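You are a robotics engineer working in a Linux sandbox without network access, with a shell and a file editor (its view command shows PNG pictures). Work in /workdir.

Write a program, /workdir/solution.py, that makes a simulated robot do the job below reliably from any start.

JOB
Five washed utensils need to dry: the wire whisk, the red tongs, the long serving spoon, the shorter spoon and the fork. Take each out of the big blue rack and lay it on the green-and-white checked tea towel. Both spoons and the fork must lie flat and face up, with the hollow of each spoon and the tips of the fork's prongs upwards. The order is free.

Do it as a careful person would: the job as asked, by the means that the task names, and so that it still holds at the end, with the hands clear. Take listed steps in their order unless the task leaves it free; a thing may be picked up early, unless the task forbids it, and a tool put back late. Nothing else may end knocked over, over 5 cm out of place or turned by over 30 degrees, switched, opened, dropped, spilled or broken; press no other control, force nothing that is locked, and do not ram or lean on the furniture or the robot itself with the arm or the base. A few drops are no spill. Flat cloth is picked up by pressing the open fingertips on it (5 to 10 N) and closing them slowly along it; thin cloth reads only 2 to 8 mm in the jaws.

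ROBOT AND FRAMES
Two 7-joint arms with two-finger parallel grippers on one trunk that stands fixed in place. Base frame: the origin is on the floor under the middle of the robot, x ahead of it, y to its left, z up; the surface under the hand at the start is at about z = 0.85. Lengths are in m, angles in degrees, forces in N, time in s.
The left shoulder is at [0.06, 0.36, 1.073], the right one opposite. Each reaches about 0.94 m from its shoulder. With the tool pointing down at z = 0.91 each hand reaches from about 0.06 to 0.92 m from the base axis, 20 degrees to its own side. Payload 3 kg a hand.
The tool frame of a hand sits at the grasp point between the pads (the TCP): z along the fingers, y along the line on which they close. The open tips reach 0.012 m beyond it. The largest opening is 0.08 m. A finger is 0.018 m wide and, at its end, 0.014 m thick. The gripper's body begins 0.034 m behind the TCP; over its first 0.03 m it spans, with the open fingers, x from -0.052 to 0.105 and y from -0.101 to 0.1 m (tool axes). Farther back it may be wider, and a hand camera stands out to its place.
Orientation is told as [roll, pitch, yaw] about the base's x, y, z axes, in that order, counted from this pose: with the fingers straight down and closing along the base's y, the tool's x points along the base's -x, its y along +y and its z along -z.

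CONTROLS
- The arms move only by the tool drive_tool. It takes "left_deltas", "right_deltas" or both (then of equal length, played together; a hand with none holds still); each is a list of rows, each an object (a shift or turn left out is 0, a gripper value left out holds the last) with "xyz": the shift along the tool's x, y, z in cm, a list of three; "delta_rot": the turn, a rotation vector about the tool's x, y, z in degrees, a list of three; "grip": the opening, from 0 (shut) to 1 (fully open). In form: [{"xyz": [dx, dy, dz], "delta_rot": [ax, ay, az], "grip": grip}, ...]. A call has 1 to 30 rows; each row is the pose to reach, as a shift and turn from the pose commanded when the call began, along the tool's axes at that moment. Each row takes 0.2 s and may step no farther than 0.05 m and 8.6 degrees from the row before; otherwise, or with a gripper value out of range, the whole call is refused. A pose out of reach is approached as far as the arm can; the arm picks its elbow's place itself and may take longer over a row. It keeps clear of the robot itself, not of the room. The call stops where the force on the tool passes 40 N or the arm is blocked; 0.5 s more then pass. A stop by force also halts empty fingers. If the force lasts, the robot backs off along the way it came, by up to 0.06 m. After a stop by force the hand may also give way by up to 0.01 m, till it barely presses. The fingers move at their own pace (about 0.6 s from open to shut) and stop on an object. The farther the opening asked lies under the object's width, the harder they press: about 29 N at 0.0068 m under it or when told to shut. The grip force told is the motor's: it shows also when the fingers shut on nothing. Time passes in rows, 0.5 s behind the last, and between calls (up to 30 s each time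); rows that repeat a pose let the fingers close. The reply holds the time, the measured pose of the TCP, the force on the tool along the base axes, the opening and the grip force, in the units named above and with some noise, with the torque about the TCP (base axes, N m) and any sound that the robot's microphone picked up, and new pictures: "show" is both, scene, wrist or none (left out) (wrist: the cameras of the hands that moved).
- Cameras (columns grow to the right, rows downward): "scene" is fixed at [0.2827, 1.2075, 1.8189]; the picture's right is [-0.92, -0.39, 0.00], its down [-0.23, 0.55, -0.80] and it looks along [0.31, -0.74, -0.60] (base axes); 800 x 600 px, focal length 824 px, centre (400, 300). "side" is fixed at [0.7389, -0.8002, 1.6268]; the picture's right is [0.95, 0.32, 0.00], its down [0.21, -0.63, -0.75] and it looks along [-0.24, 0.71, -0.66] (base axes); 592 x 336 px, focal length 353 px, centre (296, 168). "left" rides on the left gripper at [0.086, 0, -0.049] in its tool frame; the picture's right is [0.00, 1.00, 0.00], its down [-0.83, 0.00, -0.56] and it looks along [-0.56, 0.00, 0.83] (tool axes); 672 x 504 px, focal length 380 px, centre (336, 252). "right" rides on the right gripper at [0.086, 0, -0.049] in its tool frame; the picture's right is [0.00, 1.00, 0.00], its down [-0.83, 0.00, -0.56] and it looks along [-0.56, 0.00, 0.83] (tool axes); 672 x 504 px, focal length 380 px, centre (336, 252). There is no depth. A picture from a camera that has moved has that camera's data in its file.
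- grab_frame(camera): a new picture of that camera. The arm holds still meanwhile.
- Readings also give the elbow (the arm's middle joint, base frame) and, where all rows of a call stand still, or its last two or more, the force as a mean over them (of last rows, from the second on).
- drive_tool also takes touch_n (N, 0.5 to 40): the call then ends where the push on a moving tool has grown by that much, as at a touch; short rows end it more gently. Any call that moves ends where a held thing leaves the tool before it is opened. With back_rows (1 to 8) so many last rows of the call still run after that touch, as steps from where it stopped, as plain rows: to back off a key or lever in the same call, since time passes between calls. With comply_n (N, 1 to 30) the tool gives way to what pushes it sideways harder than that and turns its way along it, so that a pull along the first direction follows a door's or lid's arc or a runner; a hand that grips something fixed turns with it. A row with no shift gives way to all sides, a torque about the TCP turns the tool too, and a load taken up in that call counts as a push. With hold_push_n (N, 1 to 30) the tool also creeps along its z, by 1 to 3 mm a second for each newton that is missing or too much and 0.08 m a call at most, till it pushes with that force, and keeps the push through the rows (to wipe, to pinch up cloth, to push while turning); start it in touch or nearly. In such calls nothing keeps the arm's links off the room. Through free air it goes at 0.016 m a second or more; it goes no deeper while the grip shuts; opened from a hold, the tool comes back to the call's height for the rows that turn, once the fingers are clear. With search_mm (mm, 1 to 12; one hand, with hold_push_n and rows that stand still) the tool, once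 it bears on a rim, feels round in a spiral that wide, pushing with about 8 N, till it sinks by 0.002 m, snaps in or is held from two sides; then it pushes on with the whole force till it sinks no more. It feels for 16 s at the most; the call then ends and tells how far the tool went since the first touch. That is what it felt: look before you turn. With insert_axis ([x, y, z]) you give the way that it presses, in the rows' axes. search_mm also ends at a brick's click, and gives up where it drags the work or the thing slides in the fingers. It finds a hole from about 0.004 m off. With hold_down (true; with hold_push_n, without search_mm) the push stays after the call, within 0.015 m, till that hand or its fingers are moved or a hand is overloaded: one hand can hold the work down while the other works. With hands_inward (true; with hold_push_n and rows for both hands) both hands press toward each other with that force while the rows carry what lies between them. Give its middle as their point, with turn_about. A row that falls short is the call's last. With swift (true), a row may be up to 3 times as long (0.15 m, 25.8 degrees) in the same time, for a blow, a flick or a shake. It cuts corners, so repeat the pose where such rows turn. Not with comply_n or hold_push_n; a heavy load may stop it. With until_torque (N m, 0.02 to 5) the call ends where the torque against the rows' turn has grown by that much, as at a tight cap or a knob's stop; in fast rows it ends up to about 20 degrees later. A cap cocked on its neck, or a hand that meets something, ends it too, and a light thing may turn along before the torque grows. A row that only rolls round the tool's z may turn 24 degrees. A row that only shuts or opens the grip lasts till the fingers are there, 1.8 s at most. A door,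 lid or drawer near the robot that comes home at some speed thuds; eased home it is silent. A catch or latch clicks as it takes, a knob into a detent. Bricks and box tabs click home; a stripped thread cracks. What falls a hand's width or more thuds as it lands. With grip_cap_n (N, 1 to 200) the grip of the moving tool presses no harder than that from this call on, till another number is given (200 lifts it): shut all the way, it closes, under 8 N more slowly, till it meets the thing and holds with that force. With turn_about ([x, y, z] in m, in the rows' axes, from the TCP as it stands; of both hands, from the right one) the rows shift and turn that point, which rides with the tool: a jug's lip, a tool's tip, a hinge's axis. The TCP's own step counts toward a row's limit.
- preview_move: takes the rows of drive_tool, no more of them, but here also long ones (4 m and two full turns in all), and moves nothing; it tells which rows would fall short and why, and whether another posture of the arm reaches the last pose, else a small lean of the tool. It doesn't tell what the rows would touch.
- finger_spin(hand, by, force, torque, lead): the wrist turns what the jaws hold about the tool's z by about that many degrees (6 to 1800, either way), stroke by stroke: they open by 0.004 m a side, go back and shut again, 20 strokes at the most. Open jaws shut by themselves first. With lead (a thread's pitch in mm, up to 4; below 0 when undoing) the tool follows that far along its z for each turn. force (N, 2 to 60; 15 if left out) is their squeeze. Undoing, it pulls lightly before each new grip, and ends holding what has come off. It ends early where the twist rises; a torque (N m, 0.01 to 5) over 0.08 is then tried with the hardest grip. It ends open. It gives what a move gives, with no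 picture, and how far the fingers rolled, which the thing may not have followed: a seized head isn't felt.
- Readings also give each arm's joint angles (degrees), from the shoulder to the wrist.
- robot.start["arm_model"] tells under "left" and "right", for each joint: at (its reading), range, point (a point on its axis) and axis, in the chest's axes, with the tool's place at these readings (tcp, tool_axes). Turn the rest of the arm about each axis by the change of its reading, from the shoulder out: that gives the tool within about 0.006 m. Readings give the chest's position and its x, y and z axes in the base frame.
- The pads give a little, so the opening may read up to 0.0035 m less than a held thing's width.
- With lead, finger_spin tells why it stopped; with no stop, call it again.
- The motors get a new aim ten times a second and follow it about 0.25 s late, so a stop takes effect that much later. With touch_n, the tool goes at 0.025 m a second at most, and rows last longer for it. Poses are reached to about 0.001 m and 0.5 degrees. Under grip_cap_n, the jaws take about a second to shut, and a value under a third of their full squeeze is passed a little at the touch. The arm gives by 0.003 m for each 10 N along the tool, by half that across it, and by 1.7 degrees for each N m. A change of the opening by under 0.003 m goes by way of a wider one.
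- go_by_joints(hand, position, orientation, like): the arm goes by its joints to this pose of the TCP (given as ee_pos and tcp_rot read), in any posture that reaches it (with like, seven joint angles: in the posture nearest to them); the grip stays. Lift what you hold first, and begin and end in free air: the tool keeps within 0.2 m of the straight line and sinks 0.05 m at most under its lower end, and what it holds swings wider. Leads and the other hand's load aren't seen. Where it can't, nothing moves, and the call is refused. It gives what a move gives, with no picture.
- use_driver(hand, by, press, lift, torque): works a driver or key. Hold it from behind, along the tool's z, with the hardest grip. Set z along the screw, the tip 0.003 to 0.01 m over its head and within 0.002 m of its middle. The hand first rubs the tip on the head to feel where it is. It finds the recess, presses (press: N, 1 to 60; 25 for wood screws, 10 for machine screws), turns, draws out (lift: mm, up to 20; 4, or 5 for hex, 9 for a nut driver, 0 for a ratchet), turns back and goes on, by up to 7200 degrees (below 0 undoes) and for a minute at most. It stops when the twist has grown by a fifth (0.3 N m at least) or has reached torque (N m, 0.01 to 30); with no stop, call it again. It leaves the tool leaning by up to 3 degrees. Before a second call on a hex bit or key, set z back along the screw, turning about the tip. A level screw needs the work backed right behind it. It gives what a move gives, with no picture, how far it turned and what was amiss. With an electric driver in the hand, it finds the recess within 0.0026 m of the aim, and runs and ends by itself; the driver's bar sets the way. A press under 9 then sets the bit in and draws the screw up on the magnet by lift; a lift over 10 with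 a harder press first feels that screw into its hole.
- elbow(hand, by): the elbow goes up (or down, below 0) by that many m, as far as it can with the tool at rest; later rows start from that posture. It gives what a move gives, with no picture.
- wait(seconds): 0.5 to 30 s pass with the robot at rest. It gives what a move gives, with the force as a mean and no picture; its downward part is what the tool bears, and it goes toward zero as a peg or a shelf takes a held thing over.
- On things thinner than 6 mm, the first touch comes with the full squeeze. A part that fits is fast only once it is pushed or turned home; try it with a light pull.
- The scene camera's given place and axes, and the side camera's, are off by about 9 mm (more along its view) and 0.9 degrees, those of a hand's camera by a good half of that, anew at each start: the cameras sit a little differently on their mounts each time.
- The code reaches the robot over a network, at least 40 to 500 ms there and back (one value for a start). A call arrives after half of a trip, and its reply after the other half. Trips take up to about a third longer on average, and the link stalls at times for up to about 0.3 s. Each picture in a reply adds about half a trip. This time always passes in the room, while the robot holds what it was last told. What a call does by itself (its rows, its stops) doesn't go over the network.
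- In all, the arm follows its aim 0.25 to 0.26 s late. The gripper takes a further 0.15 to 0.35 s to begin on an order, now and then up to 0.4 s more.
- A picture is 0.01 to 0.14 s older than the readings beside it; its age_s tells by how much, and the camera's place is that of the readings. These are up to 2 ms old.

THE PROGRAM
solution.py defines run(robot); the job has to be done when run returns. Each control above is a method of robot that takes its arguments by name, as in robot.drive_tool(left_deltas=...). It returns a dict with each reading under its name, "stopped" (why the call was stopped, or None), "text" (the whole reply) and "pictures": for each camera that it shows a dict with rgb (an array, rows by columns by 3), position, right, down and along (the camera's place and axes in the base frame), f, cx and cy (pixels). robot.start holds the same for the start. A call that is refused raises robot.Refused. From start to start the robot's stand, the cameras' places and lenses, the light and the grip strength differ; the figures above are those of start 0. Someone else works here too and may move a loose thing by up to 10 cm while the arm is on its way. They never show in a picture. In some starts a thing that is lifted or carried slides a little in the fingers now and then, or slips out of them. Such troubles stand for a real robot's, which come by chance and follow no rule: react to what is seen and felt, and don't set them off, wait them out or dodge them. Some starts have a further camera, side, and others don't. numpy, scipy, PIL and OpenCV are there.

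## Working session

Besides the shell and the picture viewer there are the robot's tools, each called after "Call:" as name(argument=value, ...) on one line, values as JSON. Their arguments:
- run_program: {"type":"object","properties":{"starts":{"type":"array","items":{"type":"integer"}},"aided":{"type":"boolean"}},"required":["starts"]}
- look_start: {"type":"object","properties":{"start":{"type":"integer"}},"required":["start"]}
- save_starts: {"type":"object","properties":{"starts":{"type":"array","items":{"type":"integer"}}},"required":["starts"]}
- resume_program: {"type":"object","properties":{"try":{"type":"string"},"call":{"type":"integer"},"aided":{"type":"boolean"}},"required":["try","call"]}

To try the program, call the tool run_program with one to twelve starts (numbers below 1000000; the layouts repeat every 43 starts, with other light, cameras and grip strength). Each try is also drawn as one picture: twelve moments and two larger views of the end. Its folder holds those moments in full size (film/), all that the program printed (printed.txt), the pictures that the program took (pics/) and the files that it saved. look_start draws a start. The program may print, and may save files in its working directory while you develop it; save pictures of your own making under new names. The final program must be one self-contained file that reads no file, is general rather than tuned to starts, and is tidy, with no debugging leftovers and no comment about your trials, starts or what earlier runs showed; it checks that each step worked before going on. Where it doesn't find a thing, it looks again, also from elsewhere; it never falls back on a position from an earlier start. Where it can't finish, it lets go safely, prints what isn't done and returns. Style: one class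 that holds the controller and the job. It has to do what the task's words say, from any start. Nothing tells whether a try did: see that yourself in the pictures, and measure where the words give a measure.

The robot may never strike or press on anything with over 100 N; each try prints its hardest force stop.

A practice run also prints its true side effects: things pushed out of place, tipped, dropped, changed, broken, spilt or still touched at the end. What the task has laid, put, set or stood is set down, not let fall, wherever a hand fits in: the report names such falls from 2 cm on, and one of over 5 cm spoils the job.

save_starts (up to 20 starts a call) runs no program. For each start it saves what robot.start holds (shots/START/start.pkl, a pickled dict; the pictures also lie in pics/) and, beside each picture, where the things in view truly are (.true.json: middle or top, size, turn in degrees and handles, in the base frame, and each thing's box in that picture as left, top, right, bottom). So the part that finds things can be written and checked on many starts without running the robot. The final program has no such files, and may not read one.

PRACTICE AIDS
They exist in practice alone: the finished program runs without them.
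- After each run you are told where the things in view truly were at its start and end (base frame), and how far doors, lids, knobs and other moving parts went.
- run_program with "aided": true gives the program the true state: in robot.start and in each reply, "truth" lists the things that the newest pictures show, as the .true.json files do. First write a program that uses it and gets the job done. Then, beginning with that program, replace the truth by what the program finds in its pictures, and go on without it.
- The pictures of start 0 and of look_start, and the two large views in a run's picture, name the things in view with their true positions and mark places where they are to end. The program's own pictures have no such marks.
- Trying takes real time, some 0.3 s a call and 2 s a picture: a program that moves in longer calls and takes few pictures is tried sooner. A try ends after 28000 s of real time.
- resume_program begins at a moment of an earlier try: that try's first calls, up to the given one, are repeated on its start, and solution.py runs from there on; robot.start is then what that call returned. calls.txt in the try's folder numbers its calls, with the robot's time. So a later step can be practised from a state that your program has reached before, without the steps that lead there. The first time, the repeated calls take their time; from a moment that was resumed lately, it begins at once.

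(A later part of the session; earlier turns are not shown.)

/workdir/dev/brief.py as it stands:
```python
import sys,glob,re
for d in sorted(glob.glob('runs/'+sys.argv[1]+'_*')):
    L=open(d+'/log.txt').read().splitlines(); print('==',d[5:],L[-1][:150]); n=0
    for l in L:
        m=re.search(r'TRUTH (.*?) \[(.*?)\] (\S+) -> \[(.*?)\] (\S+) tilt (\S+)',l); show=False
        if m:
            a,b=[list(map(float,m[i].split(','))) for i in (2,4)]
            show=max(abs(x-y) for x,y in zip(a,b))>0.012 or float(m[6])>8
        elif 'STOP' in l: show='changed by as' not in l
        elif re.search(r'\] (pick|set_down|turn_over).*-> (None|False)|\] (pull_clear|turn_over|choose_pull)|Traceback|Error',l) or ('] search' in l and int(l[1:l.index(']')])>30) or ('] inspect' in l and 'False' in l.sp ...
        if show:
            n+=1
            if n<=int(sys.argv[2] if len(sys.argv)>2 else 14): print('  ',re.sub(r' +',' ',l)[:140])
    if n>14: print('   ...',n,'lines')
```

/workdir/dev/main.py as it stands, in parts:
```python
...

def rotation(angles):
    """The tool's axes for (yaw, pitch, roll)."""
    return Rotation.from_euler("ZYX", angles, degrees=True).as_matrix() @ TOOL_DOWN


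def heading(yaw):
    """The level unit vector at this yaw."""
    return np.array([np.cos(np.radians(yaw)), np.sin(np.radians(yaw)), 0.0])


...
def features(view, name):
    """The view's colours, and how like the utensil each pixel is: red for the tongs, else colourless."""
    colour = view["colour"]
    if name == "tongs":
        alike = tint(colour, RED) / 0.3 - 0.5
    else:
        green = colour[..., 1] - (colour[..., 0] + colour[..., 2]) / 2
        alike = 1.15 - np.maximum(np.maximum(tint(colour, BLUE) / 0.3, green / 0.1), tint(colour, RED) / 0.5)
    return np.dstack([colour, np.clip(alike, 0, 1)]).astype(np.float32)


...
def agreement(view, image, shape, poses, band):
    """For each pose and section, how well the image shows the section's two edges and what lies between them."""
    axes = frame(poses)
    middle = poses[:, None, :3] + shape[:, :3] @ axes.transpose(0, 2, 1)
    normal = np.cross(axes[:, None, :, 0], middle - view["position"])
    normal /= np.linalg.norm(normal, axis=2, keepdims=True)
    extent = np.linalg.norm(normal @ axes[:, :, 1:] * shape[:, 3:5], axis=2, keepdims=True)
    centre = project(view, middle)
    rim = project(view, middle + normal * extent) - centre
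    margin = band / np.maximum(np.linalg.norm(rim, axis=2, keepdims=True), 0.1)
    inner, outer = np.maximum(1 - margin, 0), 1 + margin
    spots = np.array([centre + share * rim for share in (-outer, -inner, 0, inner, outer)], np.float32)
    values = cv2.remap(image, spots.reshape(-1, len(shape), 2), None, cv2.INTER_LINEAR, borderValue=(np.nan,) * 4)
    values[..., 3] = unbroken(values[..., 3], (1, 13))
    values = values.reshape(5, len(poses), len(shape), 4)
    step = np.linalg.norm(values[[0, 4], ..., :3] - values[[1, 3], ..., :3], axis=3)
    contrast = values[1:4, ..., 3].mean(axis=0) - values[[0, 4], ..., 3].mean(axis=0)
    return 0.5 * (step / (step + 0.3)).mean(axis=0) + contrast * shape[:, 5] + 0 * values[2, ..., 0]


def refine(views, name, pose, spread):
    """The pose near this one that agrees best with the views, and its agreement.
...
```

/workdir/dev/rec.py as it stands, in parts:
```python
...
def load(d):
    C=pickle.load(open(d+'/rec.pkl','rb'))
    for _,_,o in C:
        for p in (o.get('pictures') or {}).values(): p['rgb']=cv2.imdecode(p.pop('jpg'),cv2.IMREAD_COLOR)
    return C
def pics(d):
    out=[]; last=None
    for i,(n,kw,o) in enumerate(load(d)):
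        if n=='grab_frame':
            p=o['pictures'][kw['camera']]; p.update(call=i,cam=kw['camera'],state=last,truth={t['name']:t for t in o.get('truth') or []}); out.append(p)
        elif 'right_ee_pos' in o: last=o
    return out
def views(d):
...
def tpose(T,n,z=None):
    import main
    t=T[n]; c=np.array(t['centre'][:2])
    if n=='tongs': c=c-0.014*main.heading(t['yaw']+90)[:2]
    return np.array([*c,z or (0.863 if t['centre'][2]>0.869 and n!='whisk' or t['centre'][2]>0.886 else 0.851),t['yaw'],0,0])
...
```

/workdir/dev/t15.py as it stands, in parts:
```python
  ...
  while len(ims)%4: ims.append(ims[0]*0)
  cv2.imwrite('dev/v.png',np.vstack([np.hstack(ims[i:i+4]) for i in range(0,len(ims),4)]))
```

```bash
cd /workdir && cp dev/main.py dev/main_v3.py && python3 dev/brief.py 013 20
```

```text
== 013_start1 [264] END clock 577.9 cpu 50 {'tongs': 0, 'whisk': 145, 'fork': 1, 'serving spoon': 1, 'spoon': 3}
   [67] TRUTH whisk [0.63, -0.48, 0.89] -90.0 -> [0.614, -0.48, 0.89] -90.0 tilt 11
   [70] TRUTH whisk [0.615, -0.479, 1.03] -90.0 -> [0.575, -0.485, 0.882] -95.0 tilt 119
   [71] TRUTH whisk [0.575, -0.485, 0.882] -95.0 -> [0.568, -0.484, 0.878] -97.0 tilt 143
   [71] STOP the held thing left the tool; the co [0.6137, -0.4358, 1.151] [-0.5, 0.4, 0.2] 0.0
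   [78] search whisk:0.64 fork:0.65 serving spoon:0.75 spoon:0.73 | {whisk:[0.5734,-0.4785,0.8624,259.4,-0.5,0.] fork:[0.3489,-0.4781,0.8636,26
   [172] pick (spoon -1) -> None z=0.9439 w=0.0800 0.3s
   [179] search spoon:0.75 | {spoon:[0.4192,-0.4765,0.861,270.3,-0.2,0.]}
   [193] TRUTH spoon [0.421, -0.479, 1.142] -90.0 -> [0.452, -0.496, 0.872] 54.0 tilt 0
   [194] STOP the held thing left the tool; the co [0.453, -0.4899, 1.1511] [-0.6, 0.2, 0.3] 0.0
   [201] search spoon:0.72 | {spoon:[0.4506,-0.4965,0.8628,54.3,-0.4,0.]}
   [215] TRUTH spoon [0.45, -0.497, 1.142] 54.0 -> [0.488, -0.501, 1.143] -175.0 tilt 8
   [218] TRUTH spoon [0.469, 0.001, 1.141] -175.0 -> [0.429, 0.109, 1.011] -174.0 tilt 12
   [221] TRUTH spoon [0.428, 0.111, 0.931] -175.0 -> [0.427, 0.115, 0.866] -175.0 tilt 6
== 013_start10 [241] END clock 466.9 cpu 44 {'tongs': 0, 'whisk': 1, 'fork': 1, 'serving spoon': 1, 'spoon': 3}
   [91] TRUTH fork [0.35, -0.48, 0.874] -90.0 -> [0.317, -0.428, 0.874] -91.0 tilt 0
   [93] pick (fork 1) -> None z=0.8840 w=0.0461 0.5s
   [100] search fork:0.90 serving spoon:0.90 spoon:0.83 | {fork:[0.3165,-0.4271,0.8634,269.6,0.,0.] serving spoon:[0.4883,-0.4806,0.8633,269.9,
   [161] choose_pull (fork) -> ([0.297,-0.419,0.877] [180.,-10.,0.] 0.08991) z=1.0688 w=0.0801 0.0s
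   [169] TRUTH fork [0.317, -0.428, 0.874] -91.0 -> [0.399, -0.429, 0.874] -93.0 tilt 0
   [169] pull_clear (fork 0.08991) -> None z=0.8787 w=0.0002 0.0s
   [176] search fork:0.88 | {fork:[0.3975,-0.4291,0.8629,266.8,-0.5,0.]}
== 013_start12 [256] END clock 441.2 cpu 38 {'tongs': 0, 'whisk': 1, 'fork': 3, 'serving spoon': 10, 'spoon': 16}
   [71] TRUTH whisk [0.669, -0.28, 1.162] -90.0 -> [0.584, -0.299, 1.159] 5.0 tilt 5
   [103] TRUTH fork [0.544, -0.302, 1.145] 6.0 -> [0.521, 0.2, 1.145] 6.0 tilt 6
   [130] TRUTH serving spoon [0.541, -0.28, 1.016] -90.0 -> [0.541, -0.276, 1.146] -90.0 tilt 4
   [160] STOP the held thing left the tool; the co [0.47, -0.2785, 0.9055] [-0.1, -1.3, -0.3] 0.0
   [162] pick (spoon -1) -> None z=1.0186 w=0.0000 0.5s
   [168] search spoon:0.95 | {spoon:[0.4723,-0.2757,0.8616,269.4,0.2,0.]}
   [182] TRUTH spoon [0.472, -0.279, 1.143] -92.0 -> [0.471, -0.226, 0.872] -32.0 tilt 17
   [182] STOP the held thing left the tool; the co [0.4875, -0.2818, 1.1493] [0.6, -1.0, 0.3] 0.0
   [189] search spoon:0.76 | {spoon:[0.4703,-0.2272,0.86,326.8,2.7,0.]}
   [205] TRUTH spoon [0.544, -0.304, 1.143] -171.0 -> [0.524, 0.198, 1.145] -163.0 tilt 92
   [206] TRUTH spoon [0.524, 0.198, 1.145] -163.0 -> [0.505, 0.103, 1.016] -163.0 tilt 92
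   [207] TRUTH spoon [0.505, 0.103, 1.016] -163.0 -> [0.505, 0.102, 0.936] -163.0 tilt 92
   [209] TRUTH spoon [0.505, 0.102, 0.936] -163.0 -> [0.505, 0.101, 0.872] -164.0 tilt 92
   [214] TRUTH spoon [0.506, 0.1, 0.873] -164.0 -> [0.505, 0.103, 0.862] -169.0 tilt 14
== 013_start13 [215] END clock 372.3 cpu 31 {'tongs': 0, 'whisk': 0, 'fork': 4, 'serving spoon': 2, 'spoon': 2}
== 013_start14 [237] END clock 487.5 cpu 45 {'tongs': 0, 'whisk': 1, 'fork': 1, 'serving spoon': 2, 'spoon': 7}
   [27] TRUTH whisk [0.63, -0.43, 0.89] -90.0 -> [0.656, -0.49, 0.89] -88.0 tilt 0
   [28] TRUTH whisk [0.656, -0.49, 0.89] -88.0 -> [0.666, -0.514, 0.89] -87.0 tilt 0
   [61] pick (whisk 1) -> None z=0.9475 w=0.0796 0.3s
   [68] search whisk:0.74 fork:0.74 serving spoon:0.91 spoon:0.80 | {whisk:[0.6654,-0.5176,0.8642,273.6,-1.4,0.] fork:[0.352,-0.4295,0.863,269.
   [158] choose_pull (whisk) -> ([0.688,-0.453,0.878] [0.,-18.,0.] 0.1055) z=1.0729 w=0.0799 0.0s
   [166] TRUTH whisk [0.666, -0.514, 0.89] -87.0 -> [0.594, -0.517, 0.89] -57.0 tilt 0
   [166] pull_clear (whisk 0.1055) -> None z=0.8803 w=0.0001 0.0s
   [173] search whisk:0.68 | {whisk:[0.5936,-0.5187,0.8643,303.1,-1.1,0.]}
== 013_start15 [224] END clock 433.1 cpu 42 {'tongs': 1, 'whisk': 2, 'fork': 2, 'serving spoon': 3, 'spoon': 3}
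   [27] TRUTH whisk [0.68, -0.28, 0.89] -90.0 -> [0.695, -0.337, 0.89] -89.0 tilt 0
   [61] pick (whisk 1) -> None z=0.9458 w=0.0798 0.3s
   [68] search whisk:0.72 fork:0.71 serving spoon:0.78 spoon:0.77 | {whisk:[0.695,-0.3336,0.8639,271.5,-0.9,0.] fork:[0.3998,-0.2784,0.8641,270
== 013_start16 [236] END clock 433.8 cpu 48 {'tongs': 0, 'whisk': 0, 'fork': 1, 'serving spoon': 3, 'spoon': 6}
   [88] inspect (whisk) -> None False 0.1s
   [94] search fork:0.67 serving spoon:0.78 spoon:0.77 | {fork:[0.3513,-0.4789,0.8621,269.9,0.5,0.] serving spoon:[0.4913,-0.4793,0.8617,269.8,
   [100] search whisk:0.48 | {whisk:[0.4959,-0.1367,0.8457,357.,0.8,3.4]}
   [106] search | {}
   [112] search whisk:0.43 | {whisk:[0.3873,-0.0664,0.8408,95.,-2.4,-2.2]}
== 013_start3 [213] END clock 467.1 cpu 30 {'tongs': 1, 'whisk': 1, 'fork': 1, 'serving spoon': 3, 'spoon': 1}
```

```bash
cd /workdir && grep -v "choose_spot" runs/013_start12/log.txt | cut -c1-150 | awk -F'[][]' '$2>=136 && $2<=152 || $2>=203' | head -50; python3 - <<'E'
import sys,pickle; sys.path.insert(0,'dev')
C=pickle.load(open('runs/013_start12/rec.pkl','rb'))
for i in range(198,216):
    n,k,o=C[i]; print(i,n,o.get('clock'),o.get('right_ee_pos'),o.get('right_gripper_width'),o.get('right_grip_force'))
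E
grep "fit whisk" runs/013_start*/log.txt | awk -F'[][]' '$2>75' | grep -v "0.86[0-9]*,[0-9.]*,[-0-9.]*,0.\] 0.[0-9]*) true \[0.[0-9]*, -0.[2-5]" | cut -c10-130
```

```text
[139]   TRUTH serving spoon [0.512, 0.316, 0.87] -173.0 -> [0.511, 0.315, 0.862] -173.0 tilt 2
[139]   STOP the force on the tool changed by as  [0.4947, 0.3136, 0.868] [0.4, 0.2, 0.6] 0.0084
[142]   TRUTH serving spoon [0.511, 0.315, 0.863] -173.0 -> [0.511, 0.317, 0.862] -173.0 tilt 7
[144] set_down (serving spoon 0.012 -1 right) -> True z=1.0187 w=0.0224 0.3s
[147]   fit serving spoon ([0.513,0.3166,0.854,186.6,0.,0.] 0.6547) true [0.511, 0.318, 0.862] -173.0 10
[147] inspect (serving spoon) -> None True 0.1s
[152]   fit spoon ([0.4711,-0.2786,0.8605,269.8,-0.,0.] 0.75) true [0.47, -0.28, 0.872] -90.0 0
[152]   fit spoon ([0.4712,-0.2883,0.8605,270.3,-0.,0.] 0.775) true [0.47, -0.28, 0.872] -90.0 0
[205]   TRUTH spoon [0.544, -0.304, 1.143] -171.0 -> [0.524, 0.198, 1.145] -163.0 tilt 92
[206]   TRUTH spoon [0.524, 0.198, 1.145] -163.0 -> [0.505, 0.103, 1.016] -163.0 tilt 92
[207]   TRUTH spoon [0.505, 0.103, 1.016] -163.0 -> [0.505, 0.102, 0.936] -163.0 tilt 92
[209]   TRUTH spoon [0.505, 0.102, 0.936] -163.0 -> [0.505, 0.101, 0.872] -164.0 tilt 92
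[209]   STOP the force on the tool changed by as  [0.5001, 0.1042, 0.8765] [0.5, 0.3, 0.4] 0.0017
[211]   STOP the force on the tool changed by as  [0.5001, 0.1045, 0.8763] [0.4, 0.4, 0.9] 0.0017
[214]   TRUTH spoon [0.506, 0.1, 0.873] -164.0 -> [0.505, 0.103, 0.862] -169.0 tilt 14
[217] set_down (spoon 0 -1 right) -> True z=1.0191 w=0.0191 0.2s
[220]   fit spoon ([0.5085,0.1033,0.854,189.8,0.,0.] 0.636) true [0.505, 0.104, 0.862] -169.0 16
[220] inspect (spoon) -> None True 0.1s
[223]   fit tongs ([0.5209,0.2069,0.854,10.2,0.,0.] 1.065) true [0.516, 0.223, 0.867] 10.0 0
[223] inspect (tongs) -> None True 0.2s
[226]   fit whisk ([0.5515,0.072,0.854,8.1,0.,0.] 0.5429) true [0.535, 0.07, 0.878] 5.0 1
[226] inspect (whisk) -> None True 0.1s
[236]   fit fork ([0.4671,0.3549,0.8556,6.2,-0.4,3.] 0.6562) true [0.467, 0.355, 0.863] 6.0 3
[236]   fit fork ([0.4667,0.3543,0.8708,6.2,-4.6,181.4] 0.6309) true [0.467, 0.355, 0.863] 6.0 3
[236] inspect (fork) -> None True 0.5s
[246]   fit serving spoon ([0.5127,0.3147,0.8518,187.4,-0.7,8.4] 0.6728) true [0.511, 0.318, 0.862] -173.0 10
[246]   fit serving spoon ([0.5099,0.3164,0.8724,186.3,-7.8,182.4] 0.5469) true [0.511, 0.318, 0.862] -173.0 10
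[246] inspect (serving spoon) -> None True 0.6s
[255]   fit spoon ([0.5077,0.1016,0.8515,190.2,2.2,9.7] 0.6901) true [0.505, 0.104, 0.862] -169.0 16
[255]   fit spoon ([0.5073,0.104,0.8656,189.2,-5.1,185.5] 0.538) true [0.505, 0.104, 0.862] -169.0 16
[255] inspect (spoon) -> None True 0.5s
[256] END clock 441.2 cpu 38 {'tongs': 0, 'whisk': 1, 'fork': 3, 'serving spoon': 10, 'spoon': 16}
198 drive_tool 354.1 [0.4729, -0.2298, 0.8789] 0.0307 0.0
199 drive_tool 355.5 [0.4729, -0.2298, 0.8789] 0.0061 40.9
200 drive_tool 357.0 [0.4729, -0.2302, 0.8974] 0.0061 40.7
201 drive_tool 358.6 [0.4726, -0.2315, 1.0199] 0.0061 41.3
202 drive_tool 359.8 [0.4731, -0.2314, 1.1494] 0.0061 40.9
203 drive_tool 365.9 [0.5398, -0.3033, 1.1502] 0.0061 41.4
204 drive_tool 366.7 [0.5399, -0.3034, 1.15] 0.0061 40.6
205 drive_tool 370.8 [0.5192, 0.2014, 1.1501] 0.0017 41.1
206 drive_tool 372.3 [0.4997, 0.1064, 1.0209] 0.0017 40.3
207 drive_tool 374.3 [0.5, 0.1059, 0.9405] 0.0017 41.0
208 wait 375.3 [0.5, 0.1059, 0.9404] 0.0017 40.7
209 drive_tool 379.1 [0.5001, 0.1042, 0.8765] 0.0017 40.3
210 wait 380.2 [0.5002, 0.1043, 0.8767] 0.0017 41.5
211 drive_tool 381.3 [0.5001, 0.1045, 0.8763] 0.0017 40.9
212 wait 382.4 [0.5002, 0.1045, 0.8764] 0.0017 41.0
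213 drive_tool 383.2 [0.5003, 0.1037, 0.8774] 0.0017 40.8
214 drive_tool 384.6 [0.5003, 0.1037, 0.8775] 0.007 0.1
215 drive_tool 386.0 [0.5004, 0.1037, 0.8775] 0.0191 0.1
start1/log.txt:[107]   fit whisk ([0.4759,-0.1302,0.854,4.9,0.,0.] 0.5501) true [0.481, -0.135, 0.867] 8.0 145
start1/log.txt:[236]   fit whisk ([0.4775,-0.1304,0.854,4.9,0.,0.] 0.5509) true [0.481, -0.135, 0.867] 8.0 145
start10/log.txt:[86]   fit whisk ([0.4779,-0.1348,0.854,5.7,0.,0.] 0.5204) true [0.48, -0.133, 0.878] 5.0 1
start10/log.txt:[212]   fit whisk ([0.4867,-0.1327,0.854,6.5,0.,0.] 0.5494) true [0.48, -0.133, 0.878] 5.0 1
start12/log.txt:[87]   fit whisk ([0.5534,0.0723,0.854,8.,0.,0.] 0.5458) true [0.535, 0.07, 0.878] 5.0 1
start12/log.txt:[226]   fit whisk ([0.5515,0.072,0.854,8.1,0.,0.] 0.5429) true [0.535, 0.07, 0.878] 5.0 1
start13/log.txt:[89]   fit whisk ([0.4832,-0.1308,0.854,5.6,0.,0.] 0.538) true [0.487, -0.131, 0.878] 5.0 1
start13/log.txt:[186]   fit whisk ([0.4845,-0.1303,0.854,5.7,0.,0.] 0.5917) true [0.487, -0.13, 0.878] 5.0 0
start14/log.txt:[202]   fit whisk ([0.4827,-0.0932,0.854,184.8,0.,0.] 0.4242) true [0.482, -0.093, 0.877] -176.0 1
start14/log.txt:[208]   fit whisk ([0.4834,-0.0932,0.854,184.8,0.,0.] 0.4334) true [0.482, -0.093, 0.877] -176.0 1
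start15/log.txt:[97]   fit whisk ([0.537,0.0697,0.854,6.,0.,0.] 0.5135) true [0.539, 0.07, 0.878] 6.0 4
start15/log.txt:[194]   fit whisk ([0.5355,0.0706,0.854,6.5,0.,0.] 0.5181) true [0.539, 0.071, 0.878] 6.0 2
start16/log.txt:[88]   fit whisk ([0.4789,-0.1453,0.854,188.3,0.,0.] 0.3569) true [0.489, -0.142, 0.877] -174.0 0
start16/log.txt:[207]   fit whisk ([0.4926,-0.1367,0.8457,356.2,0.8,3.4] 0.4269) true [0.489, -0.142, 0.877] -174.0 0
start3/log.txt:[86]   fit whisk ([0.5312,0.0713,0.854,5.8,0.,0.] 0.5617) true [0.535, 0.072, 0.878] 5.0 0
start3/log.txt:[183]   fit whisk ([0.5342,0.0714,0.854,5.9,0.,0.] 0.547) true [0.535, 0.073, 0.878] 5.0 1
```

```bash
cd /workdir && cat > dev/pc.py <<'E'
# montage by (run, call): python3 dev/pc.py cols run:call ...
import sys; sys.path.insert(0,'dev')
from rec import *
cols=int(sys.argv[1]); ims=[]; w=min(672,1700//cols); cache={}
for a in sys.argv[2:]:
    d,c=a.split(':'); P=cache.setdefault(d,None) or pics('runs/'+d); cache[d]=P
    p=min(P,key=lambda p:abs(p['call']-int(c)))
    im=cv2.resize(p['rgb'],(w,w*3//4),interpolation=cv2.INTER_AREA)[:,:,::-1].copy(); cv2.putText(im,f"{d} c{p['call']}",(5,20),0,0.6,(0,255,255),2); ims.append(im)
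while len(ims)%cols: ims.append(ims[0]*0)
cv2.imwrite('dev/v.png',np.vstack([np.hstack(ims[i:i+cols]) for i in range(0,len(ims),cols)]))
E
python3 dev/pc.py 3 013_start16:88 013_start16:97 013_start16:100 013_start12:249 013_start12:252 013_start12:255
```

```text
(no output)
```

View /workdir/dev/v.png

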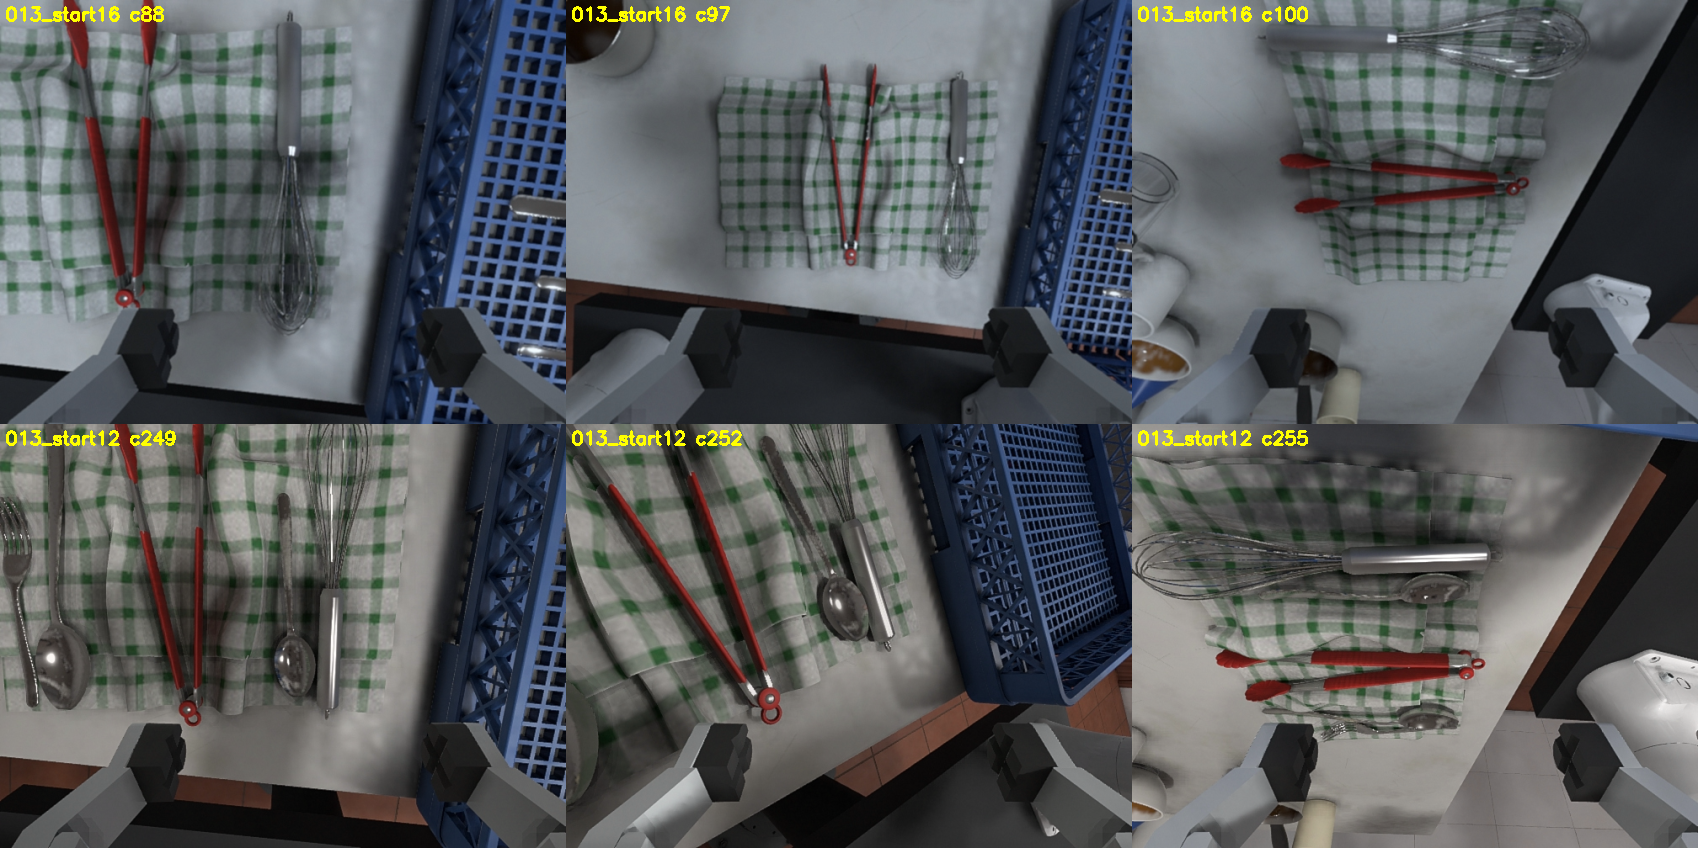

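```bash
cd /workdir && cat > dev/t18.py <<'E'
import sys,glob,pickle,os; sys.path.insert(0,'dev')
import numpy as np, main as M, rec, cv2
rows=[]
for d,calls in (('013_start16',(88,97)),('013_start14',(202,)),('013_start12',(87,)),('013_start10',(86,)),('013_start3',(25,))):
    V,info=rec.views('runs/'+d)
    for c in calls:
        v=min(V,key=lambda v:abs(v['call']-c)); g=np.nan_to_num(v['colour'][...,1],nan=4.)
        r=np.maximum(cv2.morphologyEx(g,cv2.MORPH_BLACKHAT,np.ones((4,4))),cv2.morphologyEx(g,cv2.MORPH_TOPHAT,np.ones((4,4))))
        b=cv2.GaussianBlur(r,(0,0),2.5); print(d,c,np.percentile(b,[25,50,75,95]).round(3))
        a=np.nan_to_num(M.features(v,'whisk')[...,3])
        rows.append(np.vstack([cv2.resize(x,(283,212),interpolation=cv2.INTER_AREA) for x in (v['rgb'][...,::-1],cv2.cvtColor((a*255).astype(np.uint8),8),cv2.cvtColor(np.clip(b/0.2*255,0,255).astype(np.uint8),8))]))
cv2.imwrite('dev/v.png',np.hstack(rows))
E
python3 dev/t18.py
```

```text
013_start16 88 [0.015 0.045 0.097 0.236]
013_start16 97 [0.009 0.03  0.083 0.27 ]
013_start14 202 [0.026 0.073 0.176 0.383]
013_start12 87 [0.018 0.056 0.121 0.31 ]
013_start10 86 [0.024 0.062 0.143 0.378]
013_start3 25 [0.026 0.09  0.183 0.342]
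```

View /workdir/dev/v.png

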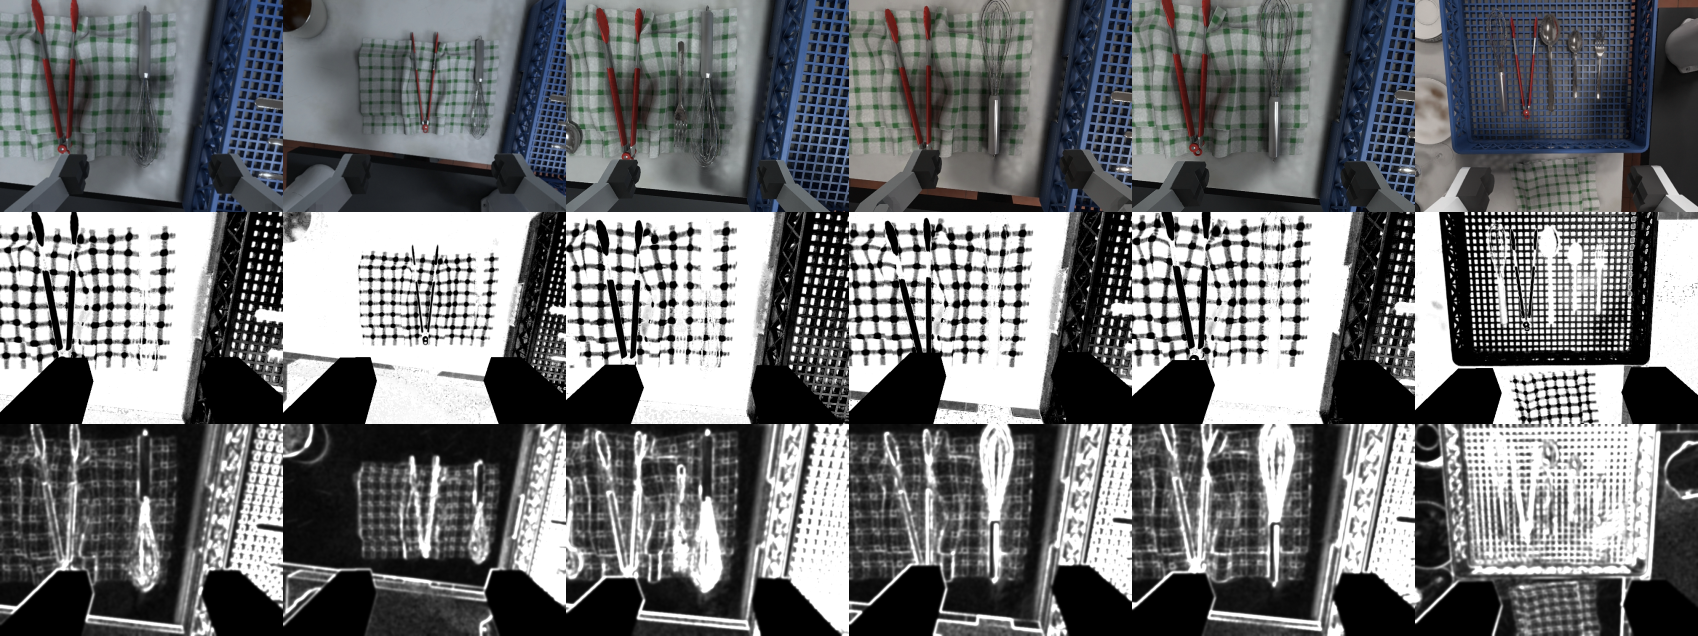

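```bash
cd /workdir && python3 - <<'E'
s=open('dev/main.py').read()
a='''        alike = 1.15 - np.maximum'''
b='''        if name == "whisk":  # the towel's stripes show through its wires, which are told by their fine lines
            grey = np.nan_to_num(colour[..., 1])
            lines = np.maximum(*(cv2.morphologyEx(grey, kind, np.ones((3, 3))) for kind in (cv2.MORPH_TOPHAT, cv2.MORPH_BLACKHAT)))
            lines = cv2.GaussianBlur(lines, (0, 0), SIG)
            green = green * np.clip(A - lines / (B * np.median(lines[green > 0.06]) if (green > 0.06).any() else 1), 0, 1)
        alike = 1.15 - np.maximum'''
assert s.count(a)==1
open('dev/mtest.py','w').write(s.replace(a,b).replace('def rotation(','SIG=2;A=2;B=1.5\ndef rotation(').replace('contrast * shape[:, 5] +','contrast * SOL(shape[:, 5]) +').replace('def heading(','SOL=lambda s:s\ndef heading('))
E
cat > dev/t19.py <<'E'
import sys,glob,pickle,os; sys.path.insert(0,'dev')
import numpy as np, mtest as M, rec
np.set_printoptions(precision=2,suppress=True,linewidth=200)
f='dev/cache_whisk.pkl'
if not os.path.exists(f):
  cases=[]
  for d,calls in (('013_start16',(88,97,100)),('013_start14',(202,)),('013_start12',(87,)),('013_start10',(86,)),('013_start3',(86,)),('013_start15',(97,)),('013_start1',(107,)),('013_start13',(89,))):
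    V,info=rec.views('runs/'+d)
    for c in calls:
        v=min(V,key=lambda v:abs(v['call']-c)); p=rec.tpose(v['truth'],'whisk'); p[2]=0.852; cases.append((v,p,V[0],info['towel']))
  pickle.dump(cases,open(f,'wb'))
cases=pickle.load(open(f,'rb'))
for M.SIG,M.A,M.B,M.SOL in ((2,9,9,lambda s:s),(2,2,1.5,lambda s:s),(2,2.5,1,lambda s:s),(1.5,2.5,1,lambda s:s),(3,3,0.7,lambda s:s),(2,2.5,1,lambda s:s**0.5)):
    R=[]
    for v,p,e,t in cases:
        q,s=M.refine([v],'whisk',p+np.append(0.008*M.heading(p[3]),[0,0,0]),(0.02,0.002,0,1,0,0))
        r=M.refine([v],'whisk',p+[0,0,0,180,0,0],(0.02,0.002,0,1,0,0))[1]
        n=max(M.refine([e],'whisk',np.array([*t[0]+l*M.heading(96),6,0,0]),(0.008,0.005,0,2,0,0))[1] for l in (-0.13,0,0.12))
        R.append(((q-p)[:3]@M.heading(p[3])*1000,s,r,n))
    R=np.array(R); print(M.SIG,M.A,M.B,'along',R[:,0].round().astype(int),'\n  true',R[:,1],'rev %.2f null %.2f'%((R[:,1]-R[:,2]).min(),R[:,3].max()))
E
python3 dev/t19.py
```

```text
2 9 9 along [-12   1  -1  -2  37  23  39  51  49  23] 
  true [0.36 0.46 0.46 0.42 0.59 0.51 0.59 0.53 0.63 0.51] rev 0.00 null 0.45
2 2 1.5 along [  4  -2 -11   4  21  23  29  15  48  11] 
  true [0.31 0.42 0.45 0.36 0.44 0.46 0.43 0.39 0.6  0.38] rev 0.03 null 0.44
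2 2.5 1 along [  4  -4 -11  -3  26  23  11   9  50 -22] 
  true [0.31 0.41 0.46 0.35 0.45 0.46 0.43 0.39 0.57 0.34] rev -0.08 null 0.44
1.5 2.5 1 along [  1  -2 -11   1  26  20  10  25  50 -22] 
  true [0.31 0.42 0.46 0.39 0.44 0.44 0.45 0.41 0.6  0.34] rev 0.02 null 0.45
3 3 0.7 along [ -3  -2 -16   1  26  18  26  10 -13  19] 
  true [0.31 0.38 0.44 0.39 0.45 0.47 0.45 0.41 0.4  0.46] rev -0.05 null 0.44
2 2.5 1 along [  1  -4 -11  -3  10  23 -15   9  50 -22] 
  true [0.32 0.43 0.49 0.36 0.44 0.48 0.45 0.41 0.59 0.36] rev 0.02 null 0.45
```

```bash
cd /workdir && python3 - <<'E'
s=open('dev/main.py').read()
def rep(a,b,n=1):
    global s
    assert s.count(a)==n,(a,s.count(a)); s=s.replace(a,b)
rep('''    return np.dstack([colour, np.clip(alike, 0, 1)]).astype(np.float32)
''','''    grey = np.nan_to_num(colour[..., 1])
    lines = np.maximum(*(cv2.morphologyEx(grey, kind, np.ones((K, K))) for kind in (cv2.MORPH_TOPHAT, cv2.MORPH_BLACKHAT)))
    lines = cv2.GaussianBlur(lines, (0, 0), SIG)
    return np.dstack([colour, np.clip(alike, 0, 1), lines ** 2 / (lines ** 2 + B ** 2)]).astype(np.float32)
''')
rep('for share in (-outer, -inner, 0, inner, outer)], np.float32)','for share in (-outer, -inner, 0, inner, outer, -1 - 5 * margin / band, 1 + 5 * margin / band)], np.float32)')
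rep('values.reshape(5, len(poses), len(shape), 4)','values.reshape(7, len(poses), len(shape), 5)')
rep('contrast * shape[:, 5] + 0 * values[2, ..., 0]','contrast * shape[:, 5] + 0 * values[2, ..., 0] + A * (1 - np.abs(shape[:, 5])) * (values[1:4, ..., 4].mean(axis=0) - values[5:, ..., 4].mean(axis=0))')
open('dev/mtest.py','w').write(s.replace('def rotation(','SIG=2;A=2;B=1.5;K=3\ndef rotation('))
t=open('dev/t19.py').read()
i=t.index('for M.SIG'); j=t.index('\n',i)
open('dev/t19.py','w').write(t[:i]+'for M.SIG,M.A,M.B,M.K in ((2,1,0.1,4),(2,2,0.1,4),(1.5,2,0.08,3),(2,2,0.15,5)):'+t[j:])
E
python3 dev/t19.py
```

```text
2 1 0.1 along [ 5  1 -1 -1 37 23 18  0 51 -5] 
  true [0.43 0.56 0.54 0.48 0.62 0.53 0.56 0.58 0.64 0.58] rev 0.02 null 0.44
2 2 0.1 along [ 2  1 -1 -1 37 -6 16  0 49 -5] 
  true [0.49 0.66 0.62 0.54 0.66 0.58 0.58 0.64 0.65 0.65] rev 0.06 null 0.43
1.5 2 0.08 along [-11   1  -1  -2  37  -4  18  -2  51  -5] 
  true [0.49 0.64 0.63 0.59 0.68 0.64 0.61 0.68 0.65 0.7 ] rev 0.08 null 0.44
2 2 0.15 along [-12   0  -1  -2  37  -4  18   0  51  -5] 
  true [0.5  0.64 0.62 0.58 0.67 0.64 0.59 0.64 0.65 0.68] rev 0.09 null 0.45
```

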